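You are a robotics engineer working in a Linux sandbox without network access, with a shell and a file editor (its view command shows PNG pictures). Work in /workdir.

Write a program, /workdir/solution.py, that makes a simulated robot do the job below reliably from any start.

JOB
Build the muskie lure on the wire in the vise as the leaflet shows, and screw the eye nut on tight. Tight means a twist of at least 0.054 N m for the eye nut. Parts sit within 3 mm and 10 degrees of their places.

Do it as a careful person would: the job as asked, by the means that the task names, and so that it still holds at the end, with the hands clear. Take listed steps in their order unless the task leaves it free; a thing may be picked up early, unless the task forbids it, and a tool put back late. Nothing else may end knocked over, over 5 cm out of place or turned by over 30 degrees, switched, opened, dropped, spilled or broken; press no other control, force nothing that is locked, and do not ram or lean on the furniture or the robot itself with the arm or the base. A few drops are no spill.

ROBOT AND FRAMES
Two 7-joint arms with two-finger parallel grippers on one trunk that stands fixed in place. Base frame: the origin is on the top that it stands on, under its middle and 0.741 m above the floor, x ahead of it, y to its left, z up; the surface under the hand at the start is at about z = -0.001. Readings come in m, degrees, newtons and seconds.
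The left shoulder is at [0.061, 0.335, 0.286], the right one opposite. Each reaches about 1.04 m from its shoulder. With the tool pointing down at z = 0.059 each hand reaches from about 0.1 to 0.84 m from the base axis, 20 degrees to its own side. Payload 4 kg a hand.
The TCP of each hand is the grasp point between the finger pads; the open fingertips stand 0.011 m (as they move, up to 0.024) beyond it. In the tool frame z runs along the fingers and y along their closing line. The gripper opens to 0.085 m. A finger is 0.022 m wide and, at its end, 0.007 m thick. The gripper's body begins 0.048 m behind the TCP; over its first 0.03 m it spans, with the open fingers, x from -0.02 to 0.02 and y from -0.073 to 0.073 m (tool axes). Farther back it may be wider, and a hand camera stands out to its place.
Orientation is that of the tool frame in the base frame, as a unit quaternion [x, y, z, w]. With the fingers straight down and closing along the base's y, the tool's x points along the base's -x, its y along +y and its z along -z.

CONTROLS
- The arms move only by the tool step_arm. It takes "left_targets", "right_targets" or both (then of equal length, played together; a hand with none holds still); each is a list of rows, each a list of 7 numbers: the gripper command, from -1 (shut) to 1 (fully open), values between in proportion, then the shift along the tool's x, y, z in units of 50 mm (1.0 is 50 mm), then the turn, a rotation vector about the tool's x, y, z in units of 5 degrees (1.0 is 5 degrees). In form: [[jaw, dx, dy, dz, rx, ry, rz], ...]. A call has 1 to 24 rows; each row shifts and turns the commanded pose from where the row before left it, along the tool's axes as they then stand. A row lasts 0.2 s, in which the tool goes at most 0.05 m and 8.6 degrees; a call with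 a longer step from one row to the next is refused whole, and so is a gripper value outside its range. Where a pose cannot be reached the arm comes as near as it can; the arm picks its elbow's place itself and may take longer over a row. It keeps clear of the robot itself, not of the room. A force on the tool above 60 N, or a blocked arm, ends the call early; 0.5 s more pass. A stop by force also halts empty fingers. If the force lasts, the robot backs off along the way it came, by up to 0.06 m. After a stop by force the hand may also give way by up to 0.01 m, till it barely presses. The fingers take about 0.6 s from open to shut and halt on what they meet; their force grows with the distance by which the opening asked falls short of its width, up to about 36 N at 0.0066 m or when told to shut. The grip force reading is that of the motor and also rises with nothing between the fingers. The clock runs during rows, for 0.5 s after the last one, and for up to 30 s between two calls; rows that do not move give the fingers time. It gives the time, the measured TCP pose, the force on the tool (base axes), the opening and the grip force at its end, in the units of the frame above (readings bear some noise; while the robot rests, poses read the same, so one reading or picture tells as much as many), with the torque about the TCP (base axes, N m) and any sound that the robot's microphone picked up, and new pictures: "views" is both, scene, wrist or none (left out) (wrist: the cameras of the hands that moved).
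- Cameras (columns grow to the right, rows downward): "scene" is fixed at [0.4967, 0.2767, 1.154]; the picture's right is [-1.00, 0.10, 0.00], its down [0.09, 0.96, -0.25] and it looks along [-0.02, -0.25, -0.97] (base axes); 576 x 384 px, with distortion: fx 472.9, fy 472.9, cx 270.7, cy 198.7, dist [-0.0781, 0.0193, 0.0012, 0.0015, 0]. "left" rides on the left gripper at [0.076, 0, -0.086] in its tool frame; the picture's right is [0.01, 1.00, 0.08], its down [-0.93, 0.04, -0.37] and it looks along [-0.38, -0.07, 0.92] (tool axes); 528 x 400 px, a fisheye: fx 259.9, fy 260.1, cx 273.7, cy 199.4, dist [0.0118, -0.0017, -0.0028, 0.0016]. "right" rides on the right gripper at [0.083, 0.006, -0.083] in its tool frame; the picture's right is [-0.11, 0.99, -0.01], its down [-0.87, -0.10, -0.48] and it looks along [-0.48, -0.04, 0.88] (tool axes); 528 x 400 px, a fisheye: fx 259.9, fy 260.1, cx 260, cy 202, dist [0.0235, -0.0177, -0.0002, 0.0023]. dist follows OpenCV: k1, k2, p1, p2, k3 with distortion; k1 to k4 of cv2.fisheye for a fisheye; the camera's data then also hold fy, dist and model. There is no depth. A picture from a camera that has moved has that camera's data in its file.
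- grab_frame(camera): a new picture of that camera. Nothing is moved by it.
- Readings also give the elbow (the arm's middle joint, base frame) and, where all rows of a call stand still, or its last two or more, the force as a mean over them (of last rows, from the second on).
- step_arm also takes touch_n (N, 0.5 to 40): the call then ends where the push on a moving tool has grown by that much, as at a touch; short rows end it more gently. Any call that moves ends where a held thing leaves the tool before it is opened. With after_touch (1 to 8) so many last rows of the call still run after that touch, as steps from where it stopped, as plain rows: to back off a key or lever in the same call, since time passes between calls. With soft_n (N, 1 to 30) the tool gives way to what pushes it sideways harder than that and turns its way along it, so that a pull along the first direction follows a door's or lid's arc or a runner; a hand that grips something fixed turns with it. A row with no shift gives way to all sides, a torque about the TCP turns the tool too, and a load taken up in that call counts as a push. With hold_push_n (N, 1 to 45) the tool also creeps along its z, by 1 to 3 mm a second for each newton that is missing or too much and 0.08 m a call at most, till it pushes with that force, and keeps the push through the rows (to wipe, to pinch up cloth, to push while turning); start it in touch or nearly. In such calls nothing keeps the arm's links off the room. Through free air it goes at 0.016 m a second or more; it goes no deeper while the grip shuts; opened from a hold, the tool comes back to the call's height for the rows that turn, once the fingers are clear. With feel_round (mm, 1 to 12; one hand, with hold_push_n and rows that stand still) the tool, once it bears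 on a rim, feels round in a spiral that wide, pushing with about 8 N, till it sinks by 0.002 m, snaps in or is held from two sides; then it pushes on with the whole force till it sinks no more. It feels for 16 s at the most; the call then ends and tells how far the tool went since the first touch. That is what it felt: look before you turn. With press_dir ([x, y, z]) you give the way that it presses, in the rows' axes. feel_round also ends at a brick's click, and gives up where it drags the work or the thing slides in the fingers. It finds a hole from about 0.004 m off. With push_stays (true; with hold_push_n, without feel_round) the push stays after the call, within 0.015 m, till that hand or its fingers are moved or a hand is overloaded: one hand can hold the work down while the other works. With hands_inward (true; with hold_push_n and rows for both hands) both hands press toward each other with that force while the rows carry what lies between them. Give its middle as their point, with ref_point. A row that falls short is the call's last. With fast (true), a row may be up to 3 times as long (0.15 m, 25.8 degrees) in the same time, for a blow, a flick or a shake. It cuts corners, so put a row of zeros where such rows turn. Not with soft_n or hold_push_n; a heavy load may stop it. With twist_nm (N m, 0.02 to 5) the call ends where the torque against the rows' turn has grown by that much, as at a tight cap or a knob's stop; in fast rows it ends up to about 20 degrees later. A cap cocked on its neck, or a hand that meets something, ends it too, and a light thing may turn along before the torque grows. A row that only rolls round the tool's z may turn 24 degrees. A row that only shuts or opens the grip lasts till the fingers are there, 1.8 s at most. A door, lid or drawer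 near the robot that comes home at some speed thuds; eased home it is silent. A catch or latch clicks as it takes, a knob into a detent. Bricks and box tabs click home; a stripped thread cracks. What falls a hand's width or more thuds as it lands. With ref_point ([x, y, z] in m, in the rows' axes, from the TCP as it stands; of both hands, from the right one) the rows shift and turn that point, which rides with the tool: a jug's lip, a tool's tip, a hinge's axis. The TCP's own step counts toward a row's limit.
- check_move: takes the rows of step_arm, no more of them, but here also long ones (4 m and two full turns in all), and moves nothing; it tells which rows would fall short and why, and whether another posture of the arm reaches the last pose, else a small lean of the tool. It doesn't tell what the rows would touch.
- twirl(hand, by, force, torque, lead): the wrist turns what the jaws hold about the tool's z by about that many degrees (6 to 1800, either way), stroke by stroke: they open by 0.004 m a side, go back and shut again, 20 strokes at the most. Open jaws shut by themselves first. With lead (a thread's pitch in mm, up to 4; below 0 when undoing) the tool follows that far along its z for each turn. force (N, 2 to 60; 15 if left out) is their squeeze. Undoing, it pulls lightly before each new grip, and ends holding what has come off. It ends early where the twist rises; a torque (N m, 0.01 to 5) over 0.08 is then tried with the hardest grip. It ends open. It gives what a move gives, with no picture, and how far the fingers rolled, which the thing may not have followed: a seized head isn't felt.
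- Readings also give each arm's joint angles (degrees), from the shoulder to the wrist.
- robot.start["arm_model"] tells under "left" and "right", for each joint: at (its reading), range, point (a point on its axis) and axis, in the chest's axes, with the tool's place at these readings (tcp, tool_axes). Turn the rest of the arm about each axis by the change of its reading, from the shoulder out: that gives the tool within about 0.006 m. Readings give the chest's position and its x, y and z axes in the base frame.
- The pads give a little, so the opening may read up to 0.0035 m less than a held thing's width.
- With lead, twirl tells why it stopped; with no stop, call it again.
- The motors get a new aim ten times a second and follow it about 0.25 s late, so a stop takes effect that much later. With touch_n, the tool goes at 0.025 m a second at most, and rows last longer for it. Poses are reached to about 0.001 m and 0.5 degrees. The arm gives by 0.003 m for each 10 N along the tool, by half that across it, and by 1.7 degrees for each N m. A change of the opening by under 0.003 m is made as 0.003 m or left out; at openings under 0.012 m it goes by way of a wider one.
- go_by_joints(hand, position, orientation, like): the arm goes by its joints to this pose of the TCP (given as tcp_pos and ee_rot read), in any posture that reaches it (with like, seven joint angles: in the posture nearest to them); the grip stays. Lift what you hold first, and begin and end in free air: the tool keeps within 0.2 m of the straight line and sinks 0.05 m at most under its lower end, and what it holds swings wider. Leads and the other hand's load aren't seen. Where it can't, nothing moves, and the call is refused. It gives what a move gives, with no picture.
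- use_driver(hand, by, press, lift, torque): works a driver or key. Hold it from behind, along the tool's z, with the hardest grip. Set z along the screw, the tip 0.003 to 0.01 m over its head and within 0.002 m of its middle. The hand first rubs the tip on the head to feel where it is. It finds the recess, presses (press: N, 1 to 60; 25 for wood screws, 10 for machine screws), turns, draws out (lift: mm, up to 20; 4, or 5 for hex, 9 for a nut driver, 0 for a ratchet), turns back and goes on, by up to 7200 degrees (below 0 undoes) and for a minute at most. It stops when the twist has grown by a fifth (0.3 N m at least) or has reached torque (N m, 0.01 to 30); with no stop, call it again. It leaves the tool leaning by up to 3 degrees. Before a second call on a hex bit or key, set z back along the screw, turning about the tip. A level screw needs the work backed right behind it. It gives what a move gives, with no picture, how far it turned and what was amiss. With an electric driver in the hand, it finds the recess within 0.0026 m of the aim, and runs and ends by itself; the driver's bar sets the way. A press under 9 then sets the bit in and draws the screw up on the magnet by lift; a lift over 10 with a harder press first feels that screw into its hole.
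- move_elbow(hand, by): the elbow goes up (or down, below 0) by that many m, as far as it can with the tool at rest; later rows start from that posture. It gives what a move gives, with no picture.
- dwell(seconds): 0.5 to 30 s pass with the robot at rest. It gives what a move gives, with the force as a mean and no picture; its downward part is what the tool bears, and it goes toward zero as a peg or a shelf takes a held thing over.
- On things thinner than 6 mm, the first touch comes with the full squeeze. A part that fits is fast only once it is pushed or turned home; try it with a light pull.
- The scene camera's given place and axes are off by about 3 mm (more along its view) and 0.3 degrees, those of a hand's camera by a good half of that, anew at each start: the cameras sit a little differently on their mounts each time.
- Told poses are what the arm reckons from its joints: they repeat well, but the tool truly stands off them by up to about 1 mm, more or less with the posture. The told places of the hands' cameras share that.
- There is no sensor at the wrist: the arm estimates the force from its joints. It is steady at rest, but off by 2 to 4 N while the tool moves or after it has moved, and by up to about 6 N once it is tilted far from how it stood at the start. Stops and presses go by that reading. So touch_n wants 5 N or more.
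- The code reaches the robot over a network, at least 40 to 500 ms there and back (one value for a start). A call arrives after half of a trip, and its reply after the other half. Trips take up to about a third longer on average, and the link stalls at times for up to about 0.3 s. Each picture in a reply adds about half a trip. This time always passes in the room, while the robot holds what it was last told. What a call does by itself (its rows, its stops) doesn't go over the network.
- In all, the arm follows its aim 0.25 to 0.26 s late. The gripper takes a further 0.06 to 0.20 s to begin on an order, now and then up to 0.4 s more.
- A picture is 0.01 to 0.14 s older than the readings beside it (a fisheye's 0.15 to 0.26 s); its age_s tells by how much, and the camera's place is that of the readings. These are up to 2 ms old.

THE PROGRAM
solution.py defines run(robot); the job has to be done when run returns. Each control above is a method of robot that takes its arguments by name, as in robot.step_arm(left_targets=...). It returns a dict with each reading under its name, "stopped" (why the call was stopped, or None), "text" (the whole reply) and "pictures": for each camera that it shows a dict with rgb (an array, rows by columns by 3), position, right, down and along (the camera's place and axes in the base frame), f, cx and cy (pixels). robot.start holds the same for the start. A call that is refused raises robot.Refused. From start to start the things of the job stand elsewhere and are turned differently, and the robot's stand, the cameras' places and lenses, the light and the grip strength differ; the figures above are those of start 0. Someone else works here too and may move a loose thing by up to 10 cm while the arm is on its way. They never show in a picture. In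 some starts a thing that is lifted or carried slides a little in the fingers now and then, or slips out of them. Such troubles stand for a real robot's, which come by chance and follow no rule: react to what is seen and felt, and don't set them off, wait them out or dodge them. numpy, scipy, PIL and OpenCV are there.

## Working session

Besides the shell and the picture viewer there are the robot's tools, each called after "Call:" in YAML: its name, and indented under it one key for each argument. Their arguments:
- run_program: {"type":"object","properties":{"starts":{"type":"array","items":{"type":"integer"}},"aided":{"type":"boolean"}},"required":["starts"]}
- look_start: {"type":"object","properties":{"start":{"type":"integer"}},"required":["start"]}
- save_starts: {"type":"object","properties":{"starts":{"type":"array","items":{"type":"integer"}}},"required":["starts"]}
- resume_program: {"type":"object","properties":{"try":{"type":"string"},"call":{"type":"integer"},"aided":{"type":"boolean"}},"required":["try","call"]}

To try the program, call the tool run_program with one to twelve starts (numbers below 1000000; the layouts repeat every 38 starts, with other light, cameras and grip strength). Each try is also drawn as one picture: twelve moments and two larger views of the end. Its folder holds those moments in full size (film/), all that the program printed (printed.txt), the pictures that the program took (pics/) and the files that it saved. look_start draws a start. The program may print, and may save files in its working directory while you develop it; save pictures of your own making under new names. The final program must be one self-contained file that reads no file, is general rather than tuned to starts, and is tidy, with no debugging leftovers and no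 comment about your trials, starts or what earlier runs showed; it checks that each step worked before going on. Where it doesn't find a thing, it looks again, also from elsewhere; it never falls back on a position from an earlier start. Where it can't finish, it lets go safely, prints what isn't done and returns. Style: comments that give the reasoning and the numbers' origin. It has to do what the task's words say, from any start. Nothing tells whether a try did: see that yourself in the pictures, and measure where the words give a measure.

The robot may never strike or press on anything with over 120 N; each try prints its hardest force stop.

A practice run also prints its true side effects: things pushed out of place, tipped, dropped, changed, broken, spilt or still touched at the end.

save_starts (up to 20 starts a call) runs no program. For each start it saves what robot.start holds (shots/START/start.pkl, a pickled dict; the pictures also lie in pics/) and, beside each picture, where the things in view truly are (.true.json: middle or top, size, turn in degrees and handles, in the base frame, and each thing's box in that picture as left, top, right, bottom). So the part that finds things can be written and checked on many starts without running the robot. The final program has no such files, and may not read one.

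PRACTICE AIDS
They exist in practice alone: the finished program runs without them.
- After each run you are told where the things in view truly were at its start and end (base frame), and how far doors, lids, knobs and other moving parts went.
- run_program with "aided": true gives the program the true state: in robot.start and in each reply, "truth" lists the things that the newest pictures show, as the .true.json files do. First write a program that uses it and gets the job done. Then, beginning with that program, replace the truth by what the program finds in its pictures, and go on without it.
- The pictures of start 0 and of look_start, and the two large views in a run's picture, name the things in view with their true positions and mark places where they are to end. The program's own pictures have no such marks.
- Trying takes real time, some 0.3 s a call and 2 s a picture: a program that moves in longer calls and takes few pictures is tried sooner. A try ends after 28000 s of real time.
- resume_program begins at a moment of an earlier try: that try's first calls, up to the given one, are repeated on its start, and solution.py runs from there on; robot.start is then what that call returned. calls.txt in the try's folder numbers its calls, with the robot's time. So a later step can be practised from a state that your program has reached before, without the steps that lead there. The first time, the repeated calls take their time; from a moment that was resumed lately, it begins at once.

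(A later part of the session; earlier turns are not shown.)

View /tmp/a.png

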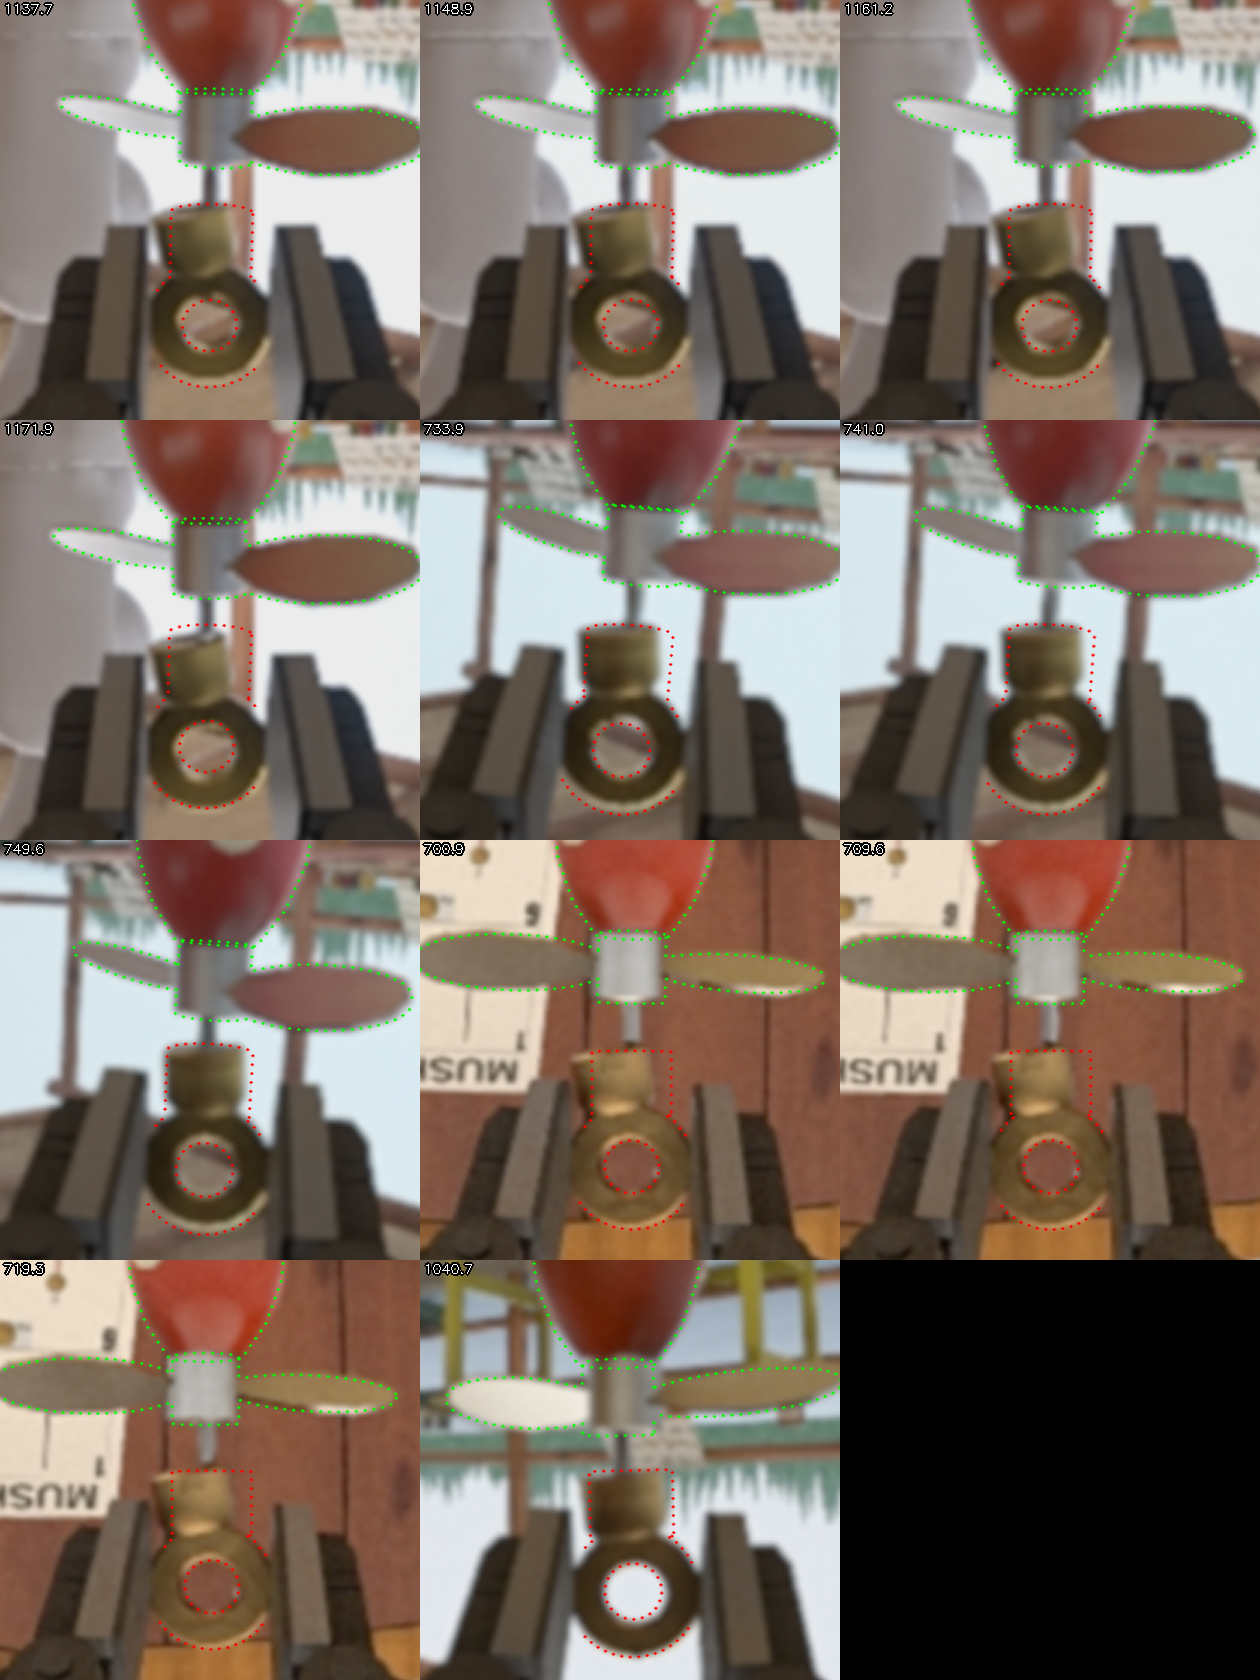

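```bash
cd /workdir && wc -l src/* && cat dev/build.sh
```

```text
  253 src/1_geometry.py
  147 src/2_things.py
  212 src/3_vision.py
  172 src/4_bench.py
  173 src/5_parts.py
  416 src/6_arm.py
  235 src/7_plan.py
  356 src/8_job.py
 1964 total
#!/bin/sh
# usage: build.sh [extra files]  -> solution.py
cd /workdir && cat src/[0-9]_*.py "$@" > solution.py
```

```bash
cd /workdir && cat src/1_geometry.py src/2_things.py src/3_vision.py
```

```text
"""Build the muskie lure on the wire in the vise and screw the eye nut on tight."""
import copy
import itertools
from collections import Counter
from dataclasses import dataclass
from functools import cached_property
from typing import NamedTuple

import cv2
import numpy as np
from numpy.linalg import inv, norm
from scipy.spatial.transform import Rotation

MM = 0.001
UP = np.array([0.0, 0.0, 1.0])


class Trouble(Exception):
    """A step did not work; the message says what was seen or felt."""


class NoWay(Trouble):
    """An arm can't get to a place, and has not moved."""


# ---------------------------------------------------------------- geometry
# Poses are 4 x 4 matrices, lengths are metres and angles degrees.

def frame(place=(0, 0, 0), axes=np.eye(3)):
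    pose = np.eye(4)
    pose[:3, :3], pose[:3, 3] = axes, place
    return pose


def shift(x=0.0, y=0.0, z=0.0):
    return frame((x, y, z))


def turn(axis, degrees):
    """A turn about "x", "y" or "z"; an array of angles gives a stack of poses."""
    i, j = {"x": (1, 2), "y": (2, 0), "z": (0, 1)}[axis]
    cos, sin = np.cos(np.radians(degrees)), np.sin(np.radians(degrees))
    pose = np.zeros(np.shape(degrees) + (4, 4)) + np.eye(4)
    pose[..., i, i], pose[..., j, j], pose[..., j, i], pose[..., i, j] = cos, cos, sin, -sin
    return pose


def scaled(pose, size):
    return pose @ np.diag([size, size, size, 1])


def apply(pose, points):
    return np.asarray(points) @ pose[:3, :3].T + pose[:3, 3]


def unit(vectors):
    return vectors / (norm(vectors, axis=-1, keepdims=True) + 1e-12)


def turn_between(first, second):
    """Rotation vector in degrees from one pose to another, in the first one's axes."""
    return Rotation.from_matrix(first[:3, :3].T @ second[:3, :3]).as_rotvec(degrees=True)


def are_close(first, second, metres, degrees):
    return norm((first - second)[:3, 3]) < metres and norm(turn_between(first, second)) < degrees


def bearing(vector):
    return np.degrees(np.arctan2(vector[1], vector[0]))


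def lean_of(pose):
    return np.degrees(np.arccos(np.clip(pose[2, 2], -1, 1)))


def pointing(heading, tilt):
    """Tool axes with a level closing line: the camera is on the side of `heading`, and
    the fingers swing from straight down towards that side by `tilt`."""
    return turn("z", heading) @ turn("x", 180) @ turn("y", tilt)


def box(x, y, z):
    """The matrix that maps the cube [-1, 1]^3 onto a box. Each span is in millimetres,
    either (from, to) or a half width."""
    spans = MM * np.array([(-s, s) if np.isscalar(s) else s for s in (x, y, z)], float)
    return frame(spans.mean(axis=1), np.diag(np.ptp(spans, axis=1) / 2))


def beam(start, end, half_width):
    """A box of square section from one point to another."""
    along = np.subtract(end, start)
    across = unit(np.cross(along, (0.01, 0, 1)))
    axes = [half_width * across, half_width * np.cross(unit(along), across), along / 2]
    return frame(np.add(start, end) / 2, np.transpose(axes))


def post(radius, heights):
    """Four boxes that make an eight-sided post."""
    return turn("z", [0, 45, 90, 135]) @ box(radius, radius * np.tan(np.pi / 8), heights)


def grown(boxes, margin):
    boxes = np.array(boxes)
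    boxes[..., :3, :3] *= 1 + margin / norm(boxes[..., :3, :3], axis=-2, keepdims=True)
    return boxes


def corners(one_box):
    return apply(one_box, list(itertools.product((-1, 1), repeat=3)))


def heights_of(boxes):
    """The lowest and the highest level of each box."""
    half = abs(boxes[:, 2, :3]).sum(axis=1)
    return boxes[:, 2, 3] - half, boxes[:, 2, 3] + half


def distances(points, boxes):
    """From each point to each box."""
    halves = norm(boxes[:, :3, :3], axis=1)[..., None]
    outside = abs(boxes[:, :3, :3].swapaxes(1, 2) / halves @ (points.T - boxes[:, :3, 3:])) - halves
    return norm(np.maximum(outside, 0), axis=1).T


def gap(first, second):
    """Least clearance between two sets of boxes by the separating axis test: never more
    than the true distance, and negative where they overlap."""
    edges_a, edges_b = first[:, :3, :3].swapaxes(1, 2), second[:, :3, :3].swapaxes(1, 2)
    apart = first[:, None, :3, 3] - second[None, :, :3, 3]
    # A ball round each first box rules most pairs out cheaply; gaps over 5 cm never matter.
    rough = distances(first[:, :3, 3], second) - norm(edges_a, axis=(1, 2))[:, None]
    i, j = np.nonzero(rough < 0.05)
    a, b = edges_a[i], edges_b[j]
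    crossed = np.cross(unit(a)[:, :, None], unit(b)[:, None]).reshape(-1, 9, 3) + 1e-7
    axes = unit(np.concatenate([a, b, crossed], axis=1))
    reach = abs(axes @ np.concatenate([a, b], axis=1).swapaxes(1, 2)).sum(axis=-1)
    return (abs(axes @ apart[i, j, :, None])[..., 0] - reach).max(axis=-1).min(initial=0.05)


def hidden(points, eye, boxes):
    """Whether a box lies on the line from the eye to each point."""
    behind = False
    for to_cube in inv(boxes):
        start = apply(to_cube, eye)
        way = apply(to_cube, points) - start + 1e-9
        enter, leave = (-np.sign(way) - start) / way, (np.sign(way) - start) / way
        behind = behind | (enter.max(axis=-1, initial=0) < leave.min(axis=-1, initial=1))
    return behind


# ---------------------------------------------------------------- the robot's shape
# The chain of robot.start["arm_model"] in closed form: the joints turn alternately about
# z and y, and the two arms mirror each other.
SIDE = {"left": 1, "right": -1}
JOINT_SIGNS = {"left": np.array([-1, 1, 1, 1, 1, 1, 1]), "right": np.array([1, 1, -1, 1, -1, 1, -1])}
JOINT_LOW = np.array([-175, -126, -175, 2, -175, -117, -175])
JOINT_HIGH = np.array([175, 126, 175, 145, 175, 117, 175])
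SHOULDER = {hand: np.array([0.06, 0.33 * side, 0.2859]) for hand, side in SIDE.items()}
UPPER_ARM, FOREARM, WRIST_TO_TCP = 0.42076, 0.31436, 0.3096
SHOULDER_OFFSET, ELBOW_OFFSET = 0.01175, 0.01275


def forward(hand, joints):
    """The tool's pose and the places of the elbow and the wrist."""
    q, side = joints * JOINT_SIGNS[hand], SIDE[hand]
    about_z, about_y = turn("z", q + [0, 0, 0, 0, 0, 0, 180]), turn("y", q)
    elbow = (frame(SHOULDER[hand]) @ about_z[0] @ about_y[1]
             @ shift(0, side * SHOULDER_OFFSET, UPPER_ARM) @ about_z[2])
    wrist = elbow @ about_y[3] @ shift(0, -side * ELBOW_OFFSET, FOREARM)
    tool = wrist @ about_z[4] @ about_y[5] @ about_z[6] @ shift(z=WRIST_TO_TCP)
    return tool, elbow[:3, 3], wrist[:3, 3]


def postures(hand, tool, swivels=(0, 15, -15, 35, -35, 60, -60)):
    """Joint angles that reach a pose, one row for each swivel of the upper arm away from
    the wrist's bearing and each bend of the wrist; rows out of reach hold NaN."""
    side = SIDE[hand]
    wrist = apply(tool, (0, 0, -WRIST_TO_TCP)) - SHOULDER[hand]
    q1 = bearing(wrist) + np.repeat(swivels, 2)
    bend = np.tile((1, -1), len(swivels))
    v = wrist @ turn("z", q1)[:, :3, :3] - (0, side * SHOULDER_OFFSET, 0)
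    square = (v ** 2).sum(axis=1) + UPPER_ARM ** 2 - FOREARM ** 2 - ELBOW_OFFSET ** 2
    with np.errstate(invalid="ignore"):
        q2 = np.degrees(np.arctan2(v[:, 0], v[:, 2])
                        - np.arccos(square / (2 * UPPER_ARM * np.hypot(v[:, 0], v[:, 2]))))
        u = np.einsum("ni,nij->nj", v, turn("y", q2)[:, :3, :3]) - (0, 0, UPPER_ARM)
        q4 = np.degrees(np.arccos(u[:, 2] / FOREARM))
    q3 = np.degrees(np.arctan2(u[:, 1], u[:, 0])
                    + np.arctan2(side * ELBOW_OFFSET, FOREARM * np.sin(np.radians(q4))))
    m = (turn("z", q1) @ turn("y", q2) @ turn("z", q3) @ turn("y", q4)).swapaxes(1, 2) @ tool
    q5 = np.degrees(np.arctan2(bend * m[:, 1, 2], bend * m[:, 0, 2]))
    q6 = bend * np.degrees(np.arccos(np.clip(m[:, 2, 2], -1, 1)))
    q7 = np.degrees(np.arctan2(bend * m[:, 2, 1], -bend * m[:, 2, 0])) - 180
    return (np.stack([q1, q2, q3, q4, q5, q6, q7], axis=1) * JOINT_SIGNS[hand] + 180) % 360 - 180


def joint_room(joints):
    """Degrees to the nearest joint limit or to a straight wrist, where rows follow badly."""
    room = np.minimum(joints - JOINT_LOW, JOINT_HIGH - joints).min(axis=-1)
    return np.nan_to_num(np.minimum(room, abs(joints[..., 5]) - 5), nan=-180)


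def fingertip(opening):
    """How far the tips stand beyond the TCP: the linkage's arc from 11 mm open to 24 mm shut."""
    return 0.024 - 10 * (opening / 2 - 0.0063) ** 2


def finger_boxes(opening):
    """Two pads, then their backs, joints and knuckles, in the tool frame."""
    y, z = opening / 2 / MM, fingertip(opening) / MM
    finger = [box(11, (y, y + 7.5), (z - 37.5, z)),
              box(8, (y + 7, y + 14), (z - 40, z - 8)),
              box(20, (y + 1, y + 33), (z - 62, z - 38)),
              box(20, (6, 56 + 0.4 * y), (-78, z - 55))]
    return np.array([mirror @ piece for piece in finger for mirror in turn("z", [0, 180])])


# Palm, neck, body, plug, camera, its bracket and the wrist module, as the hands see each other.
HAND_BOXES = np.array([box(20, 40, (-78, -48)), box(32, 40, (-100, -78)), box(38, 38, (-310, -100)),
                       box((-58, -30), 18, (-120, -81)), box((62, 104), 22, (-120, -76)),
                       box((36, 90), 20, (-137, -116)), box((0, 80), 46, (-172, -137))])
# The trunk's foot, bracket, pole and head, which the cameras show between the arms.
TRUNK_BOXES = np.array([*post(52, (0, 100)), box((-120, 72), 40, (100, 125)),
                        beam((0, 0, 0.11), (-0.2, 0, 0.99), 0.025), box((-280, -50), 130, (620, 950))])
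COLUMN_BOXES = np.array([shift(*place[:2]) @ piece for place in SHOULDER.values()
                         for piece in (box(50, 50, (0, 350)), box(62, 62, (-10, 8)))])


def hand_boxes(opening):
    """The hand in the tool frame; all but the fingers' ends keeps a little extra room."""
    fingers = finger_boxes(opening)
    return np.vstack([fingers[:4], grown(fingers[4:], 1.5 * MM), grown(HAND_BOXES, 3 * MM)])


def link_boxes(hand, joints):
    """Upper arm and forearm with a little play, as obstacles for the other arm."""
    _, elbow, wrist = forward(hand, joints)
    upper, fore = unit(elbow - SHOULDER[hand]), unit(wrist - elbow)
    return np.array([beam(SHOULDER[hand] + 0.12 * upper, elbow + 0.05 * upper, 0.052),
                     beam(elbow - 0.03 * fore, wrist + 0.045 * fore, 0.052)])


def link_gap(hand, joints, obstacles):
    """Clearance of the upper arm and the forearm: tubes of 46 mm radius that bulge 12 mm to the sides."""
    _, elbow, wrist = forward(hand, joints)
    chain = np.array([0.6 * SHOULDER[hand] + 0.4 * elbow, elbow, wrist])
    links = np.diff(chain, axis=0)
    axis = chain[:2] + np.arange(21)[:, None, None] / 20 * links
    bulge = 0.012 * unit(links[:, (1, 0, 2)] * (1, -1, 0))
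    near = obstacles[heights_of(obstacles)[1] > chain[:, 2].min() - 0.1]
    return distances(np.reshape([axis - bulge, axis + bulge], (-1, 3)), near).min() - 0.046

# ---------------------------------------------------------------- the things' shapes
# Millimetres at nominal size, read off rectified close-ups. A shape is a list of groups of
# like colour; a group is a list of convex pieces, and a piece is a cloud of points.

def lathe(*profile):
    """Points of a body turned about z, from (radius, height) pairs."""
    around = np.radians(np.arange(0, 360, 15))
    return MM * np.array([(r * np.cos(a), r * np.sin(a), z) for r, z in profile for a in around])


SEAT_HEIGHT, WIRE_HEIGHT, WIRE_RADIUS = 43, 211, 1.5
VISE_FOOT, VISE_TABS = box(35, 30, (0, 10)), box(57, 12, (0, 4))
VISE_BOXES = np.array([VISE_FOOT, VISE_TABS, box(52, 4.5, (0, 7)),      # with the tabs' bolts
                       box(14, 12, (0, 31)), box(7, 33, (0, 26)),       # jaws and clamp screw
                       box(9, 7, (0, SEAT_HEIGHT))])                    # the wire's eye and stop
WIRE_BOX = box(WIRE_RADIUS, WIRE_RADIUS, (0, WIRE_HEIGHT))
VISE_SHAPE = [[corners(VISE_FOOT), corners(VISE_TABS)], [lathe((6.5, SEAT_HEIGHT - 2), (6.5, SEAT_HEIGHT))]]
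BOARD_BOX = box(84.5, 74.5, (0, 14))
PEG_PLACES, SHORT_PEG, TALL_PEG = [(x, y) for x in (-45, 45) for y in (-40, 40)], 22, 43
LEAFLET_BOX = turn("x", 60) @ box(207, (0, 300), 1)   # origin: middle of its lower edge
LEAFLET_STAND = box(190, (75, 195), (0, 130))
BOARD_SHAPE, LEAFLET_SHAPE = [[corners(BOARD_BOX)]], [[corners(LEAFLET_BOX)]]


@dataclass(eq=False)
class Kind:
    """A kind of part. Its origin is the lower mouth of its bore, and z runs up the wire."""
    name: str
    shape: list
    tint: tuple         # log(red / green) and log(blue / green), less those of the table's wood
    width: float        # between the pads
    pinches: list       # (x, z) at which the pads take it; all but the first are for tight corners
    rests: list         # leans at which it can lie, the usual one first: about y, or a propeller's x
    best_tilt: float    # of the tool, with the part upright
    across: tuple = (1, 1, 0)   # how much of a closing line along its x, y and z outlasts the squeeze
    reversible: bool = False    # whether both its ends are alike
    mouth: float = 3.4          # radius of the bore's countersink

    @cached_property
    def points(self):
        return np.vstack(self.shape[0])

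    @cached_property
    def height(self):
        return self.points[:, 2].max()

    @cached_property
    def length(self):
        return np.ptp(self.points, axis=0).max()

    @cached_property
    def hull(self):
        return box(*np.transpose([self.points.min(axis=0), self.points.max(axis=0)]) / MM)

    @cached_property
    def is_flat(self):
        return self.across[0] < 1

    def face(self, upper):
        """The shape of a flat end: its rim and the countersink."""
        if self is NUT:
            return []
        z = self.height * upper
        return [[self.points[np.isclose(self.points[:, 2], z)]], [lathe((self.mouth, z / MM))]]


@dataclass(eq=False)
class Part:
    kind: Kind
    pose: np.ndarray
    size: float

    def moved_by(self, move):
        return Part(self.kind, move @ self.pose, self.size)

    def spun(self, degrees):
        return Part(self.kind, self.pose @ turn("z", degrees), self.size)

    def pinch(self, number=0):
        x, z = self.kind.pinches[number]
        return apply(self.model, (MM * x, 0, MM * z))

    @property
    def model(self):
        return scaled(self.pose, self.size)

    @property
    def middle(self):
        return apply(self.model, self.kind.height / 2 * UP)

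    @property
    def points(self):
        return apply(self.model, self.kind.points)

    @property
    def bottom(self):
        return self.points[:, 2].min()

    @property
    def hull(self):
        return self.model @ self.kind.hull

    @property
    def width(self):
        return MM * self.kind.width * self.size

    @property
    def is_propped(self):
        """Whether it leans on something."""
        return min(abs(lean_of(self.pose) - lean) for lean in self.kind.rests) > 4


def bead(radius, height):
    return [[lathe(*((radius * (1 - 0.23 * t * t), height * (1 + t) / 2) for t in np.linspace(-1, 1, 5)))]]


def propeller(reach, breadth):
    """A hub and two flat oval blades, pitched against each other."""
    oval = lathe((1, -0.4), (1, 0.4)) * ((reach - 4) / 2, breadth / 2, 1)
    blade = shift(MM * (reach + 4) / 2, 0, 6 * MM) @ turn("x", 25)
    return [[lathe((6, 0), (6, 12)), apply(blade, oval), apply(turn("z", 180) @ blade, oval)]]


EYE = shift(z=20.5 * MM) @ turn("y", 90)
NUT_SHAPE = [[lathe((7, 0), (7, 11)), apply(EYE, lathe((11, -2), (11, 2)))],
             [apply(EYE, lathe((4.8, -0.1), (4.8, 0.1)))]]   # the second group is its hole
NUT_MOUTH = 2.4   # how far it sinks onto the tip before its thread begins
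BRASS = (0.06, -0.35)
# At 25 degrees of tilt the wire passes between the palm and the camera, so a part can be led
# down it, and the camera looks into the bore. The tall body shows its foot only to an upright
# tool. At -60 degrees the camera looks level at the nut, and so sees how far it has sunk.
GREEN_BEAD = Kind("green bead", bead(8.4, 14), (-0.6, -0.05), 16.8, [(0, 7), (0, 11)], [0, 90], 25, reversible=True)
BRASS_BEAD = Kind("brass bead", bead(7.3, 11), BRASS, 14.6, [(0, 5.5), (0, 9)], [0, 90], 25, reversible=True)
COPPER_PROPELLER = Kind("copper propeller", propeller(26, 14), (0.3, -0.2), 12,
                        [(0, 6)], [0, 81, 99], 25, across=(0.4, 1, 1), reversible=True)
STEEL_PROPELLER = Kind("steel propeller", propeller(38, 18), (-0.13, 0.1), 12,
                       [(0, 6)], [0, 81, 99], 25, across=(0.4, 1, 1), reversible=True)
BODY = Kind("spotted body", [[lathe((6, 0), (9.7, 12), (12.4, 26), (14.2, 40), (15, 55), (14, 70))]],
            (0, -0.8), 30, [(0, 58), (0, 40)], [0, 83, 180], 0, mouth=4.2)
HEAD = Kind("red head", [[lathe((14.2, 0), (15, 7), (13.9, 16), (10.9, 24), (6.7, 30))]],
            (0.85, 0), 30, [(0, 7), (0, 13)], [0, 104, 180], 15, mouth=4.2)
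NUT = Kind("eye nut", NUT_SHAPE, BRASS, 22, [(0, 20.5), (0, 6)], [103, 0], -60, across=(0, 1, 0.9))
PROPELLERS = COPPER_PROPELLER, STEEL_PROPELLER
# The leaflet's steps 2 to 9, from the bottom up.
LURE = [GREEN_BEAD, COPPER_PROPELLER, BRASS_BEAD, BODY, BRASS_BEAD, HEAD, STEEL_PROPELLER, NUT]


# ---------------------------------------------------------------- pictures and outlines

def sample(image, pixels):
    """Interpolated values at pixel positions of any shape; zero outside the image."""
    flat = pixels.reshape(-1, pixels.shape[-2], 2).astype(np.float32)
    return cv2.remap(image, flat, None, cv2.INTER_LINEAR).reshape(pixels.shape[:-1] + image.shape[2:])


class View:
    """A hand camera's picture, with the pose and the opening of that hand."""

    def __init__(self, picture, tool, opening, mount_error):
        self.rgb = cv2.GaussianBlur(picture["rgb"].astype(np.float32), (0, 0), 0.7)
        self.tool, self.opening = tool, opening
        self.told = frame(picture["position"], np.transpose([picture[k] for k in ("right", "down", "along")]))
        self.correct(mount_error)
        self.focal = np.array([picture["f"], picture["fy"]])
        self.centre = np.array([picture["cx"], picture["cy"]]) - 0.5   # told from the first pixel's corner
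        self.distortion = np.append(picture["dist"][::-1], 1)

    def correct(self, mount_error):
        """Put the camera where it truly sits; `mount_error` is a small move in the tool frame."""
        camera = self.tool @ mount_error @ inv(self.tool) @ self.told
        self.eye, self.axes = camera[:3, 3], camera[:3, :3].T

    def local(self, points):
        return (points - self.eye) @ self.axes.T

    def project(self, points):
        """Pixels by OpenCV's fisheye model; what lies far off the axis ends outside the picture."""
        local = self.local(points)
        off_axis = np.minimum(np.arctan2(norm(local[..., :2], axis=-1), local[..., 2]), 1.4)
        radius = off_axis * np.polyval(self.distortion, off_axis ** 2)
        return unit(local[..., :2]) * radius[..., None] * self.focal + self.centre

    def cover(self, clouds):
        """Mask of the pixels behind convex clouds of points."""
        mask = np.zeros(self.rgb.shape[:2], np.uint8)
        for cloud in clouds:
            cv2.fillConvexPoly(mask, cv2.convexHull(self.project(cloud).round().astype(np.int32)), 1)
        return mask

    @cached_property
    def clear(self):
        """1 where the room shows: inside the lens's circle and not behind the fingers."""
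        rows, columns = np.indices(self.rgb.shape[:2])
        in_lens = np.hypot(columns - self.centre[0], rows - self.centre[1]) < self.focal[0]
        fingers = self.cover(corners(piece) for piece in self.tool @ finger_boxes(self.opening))
        shown = (in_lens & (fingers == 0)).astype(np.float32)
        return cv2.erode(shown, np.ones((5, 5)), borderType=cv2.BORDER_CONSTANT, borderValue=0)

    @cached_property
    def tints(self):
        """log(red / green), log(blue / green) and log(green). Differences of these between
        neighbouring places depend neither on the exposure nor on the colour cast."""
        return np.log(self.rgb + 6) @ np.float32([(1, 0, 0), (-1, -1, 1), (0, 1, 0)])

    def without(self, part):
        """This view with a part masked out."""
        masked = copy.copy(self)
        behind = self.cover(apply(part.model, piece) for piece in part.kind.shape[0])
        masked.clear = self.clear * (1 - cv2.dilate(behind, np.ones((5, 5))))
        return masked

    def sees(self, points):
        return sample(self.clear, self.project(points)) > 0.99

    def outline(self, shape, pose):
        """Visible points along the silhouette of each group of a shape, about 1.5 px apart,
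        with their pixels and outward normals in the picture."""
        found = [np.empty((0, 6))]
        for group in shape:
            pieces = [apply(pose, piece) for piece in group]
            if min(self.local(piece)[:, 2].min() for piece in pieces) < 0.02:
                continue
            rims = [piece[cv2.convexHull(self.flat(piece), returnPoints=False)[:, 0]] for piece in pieces]
            for rim in rims:
                sides = np.roll(rim, -1, axis=0) - rim
                ends = np.cumsum(norm(self.flat(rim + sides) - self.flat(rim), axis=1))
                count = int(np.clip(ends[-1] / 1.5, 6, 150))
                at = np.interp((np.arange(count) + 0.5) / count * ends[-1],
                               np.append(0, ends), np.arange(len(rim) + 1))
                side = at.astype(int)
                points = rim[side] + (at - side)[:, None] * sides[side]
                shown = self.sees(points)
                for other in rims:
                    if other is not rim:
                        shown &= ~self.within(points, other)
                found.append(np.hstack([points, unit(sides[side])])[shown])
        points, ahead = np.hsplit(np.vstack(found), 2)
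        pixels = self.project(points)
        tangents = unit(self.project(points + 0.1 * MM * ahead) - pixels)
        return points, pixels, tangents[:, ::-1] * (1, -1)

    def flat(self, points):
        """Pixels of a pinhole camera, in which convex things stay convex."""
        local = self.local(points)
        return (local[:, :2] / local[:, 2:] * self.focal).astype(np.float32)

    def within(self, points, rim):
        rim = self.flat(rim)
        sides, offsets = np.roll(rim, -1, axis=0) - rim, self.flat(points)[:, None] - rim
        return (sides[:, 0] * offsets[..., 1] > sides[:, 1] * offsets[..., 0]).all(axis=1)

    def nearest_edges(self, pixels, normals, reach):
        """For each outline point: how many pixels outward the likeliest edge lies, and
        how distinct it is (0 to 1)."""
        steps = np.arange(-reach - 1.5, reach + 1.6, 0.5)
        line = pixels[:, None] + steps[:, None] * normals[:, None]
        beside = normals[:, None, ::-1] * (1, -1)
        colours = sum(sample(self.rgb, line + k * beside) for k in (-1, 0, 1)) / 3
        colours /= colours.mean(axis=1, keepdims=True) + DARK
        change = norm(colours[:, 4:] - colours[:, :-4], axis=-1)
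        before, here, after = change[:, :-2], change[:, 1:-1], change[:, 2:]
        offsets = steps[3:-3] + 0.25 * (after - before) / np.maximum(2 * here - before - after, 1e-6)
        distinct = (here >= np.maximum(before, after)) * here ** 2 / (here ** 2 + FAINT ** 2)
        best = np.argmax(distinct * np.exp(-(steps[3:-3] / reach) ** 2), axis=1)
        return offsets[np.arange(len(best)), best], distinct[np.arange(len(best)), best]


DARK = 15       # grey levels added before ratios are taken, so that grain in the dark stays small
FAINT = 0.15    # relative change of colour over 2 px that wood grain and soft shadows stay under
FITS = 0.35     # share of an outline that has to find edges; one that lies right has twice that


def fit_outlines(sights_at, spread, reaches=(4, 3, 2, 2)):
    """Find the values for which the outlines of `sights_at(values)`, a list of (view, shape,
    pose), lie on edges. `spread` tells how far each value may be from 0, `reaches` how many
    pixels each round searches. Also gives the share of the outlines that found an edge."""
    change, share, unknowns = np.zeros(len(spread)), 0.0, np.eye(len(spread))
    for reach in reaches:
        nudged = [sights_at((change + unknown / 100) * spread) for unknown in unknowns]
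        rows = []
        for i, (view, shape, pose) in enumerate(sights_at(change * spread)):
            points, pixels, normals = view.outline(shape, pose)
            if len(points):
                own = apply(inv(pose), points)
                moves = view.project(np.array([apply(sights[i][2], own) for sights in nudged])) - pixels
                rows.append(np.column_stack([*(100 * (moves * normals).sum(axis=-1)),
                                             *view.nearest_edges(pixels, normals, reach)]))
        if not rows:
            return change * spread, 0.0
        rows = np.vstack(rows)
        slopes, offsets, distinct = rows[:, :-2], rows[:, -2], rows[:, -1]
        step = np.zeros(len(spread))
        for tolerance in (reach, reach / 2, reach / 3, reach / 3):   # edges of other things drop out
            weights = distinct / (1 + ((offsets - slopes @ step) / tolerance) ** 2) ** 2
            weights /= 4   # neighbouring points share their errors, so four count as one
            step = np.linalg.solve(slopes.T * weights @ slopes + unknowns,
                                   slopes.T @ (weights * offsets) - change)
        change += step
        share = np.mean(distinct * np.exp(-(offsets - slopes @ step) ** 2 / 2))
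    return change * spread, share


def moved(pose, by):
    """A pose shifted by by[:3] mm and turned on the spot by by[3:6] degrees, in base axes."""
    axes = Rotation.from_rotvec(by[3:6], degrees=True).as_matrix() @ pose[:3, :3]
    return frame(pose[:3, 3] + MM * np.asarray(by[:3]), axes)


def fit_pose(views, shape, pose, size, spread, reaches=(4, 3, 2, 2)):
    """Fit one thing; `spread` holds the six values of `moved` and per cent of size."""
    def sights_at(by):
        return [(view, shape, scaled(moved(pose, by), size * (1 + by[6] / 100))) for view in views]

    by, share = fit_outlines(sights_at, spread, reaches)
    return moved(pose, by), size * (1 + by[6] / 100), share


def sweep(views, mix, marks, middle, half_span, cell, yaws):
    """Slide an outline over the table at each yaw and score how much a mix of the log colours
    rises into it. `marks` are rows of (x, y, z, inward x, inward y). Each picture is projected
    onto the marks' heights, so only what really lies at those heights agrees between views.
    Gives the grid of places, the best score at each and its yaw."""
    marks = np.array(marks, float)
    inner, pad = int(half_span / cell), int(norm(marks[:, :2], axis=1).max() / cell) + 1
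    line = cell * np.arange(-inner - pad, inner + pad + 1)
    grid = np.stack(np.meshgrid(line, line, [0], indexing="ij"), axis=-1)[:, :, 0] + middle
    slopes = {}
    for height in set(marks[:, 2]):
        total, count = 0, 1
        for view in views:
            shade = cv2.GaussianBlur(np.log(view.rgb + DARK) @ np.float32(mix), (0, 0), cell / 0.005)
            plan = cv2.GaussianBlur(sample(shade, view.project(grid + height * UP)), (0, 0), 1)
            shown = cv2.erode(view.sees(grid + height * UP).astype(np.float32), np.ones((5, 5)))
            slope = np.array(np.gradient(plan))
            total, count = total + shown * slope / (norm(slope, axis=0) + FAINT / 2), count + shown
        slopes[height] = total / count
    scores = np.zeros((len(yaws), 2 * inner + 1, 2 * inner + 1), np.float32)
    for score, yaw in zip(scores, yaws):
        axes = turn("z", yaw)[:2, :2]
        for mark in marks:
            i, j = pad + (axes @ mark[:2] / cell).round().astype(int)
            window = slopes[mark[2]][:, i:i + len(score), j:j + len(score)]
            inward = np.float32(axes @ mark[3:] / len(marks))
            score += inward[0] * window[0] + inward[1] * window[1]
    return grid[pad:-pad, pad:-pad], scores.max(axis=0), np.asarray(yaws)[scores.argmax(axis=0)]


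def best_of(places, scores, yaws, allowed=True):
    at = np.unravel_index(np.argmax(scores * allowed), scores.shape)
    return frame(places[at]) @ turn("z", yaws[at]), scores[at]


def rectangle_marks(slab):
    """Marks for sweep along the rim of a box's top."""
    x, y, z = corners(slab).max(axis=0)
    return [mark for t in np.linspace(-0.85, 0.85, 8) for s in (-1, 1)
            for mark in ((s * x, t * y, z, -s, 0), (t * x, s * y, z, 0, -s))]
```

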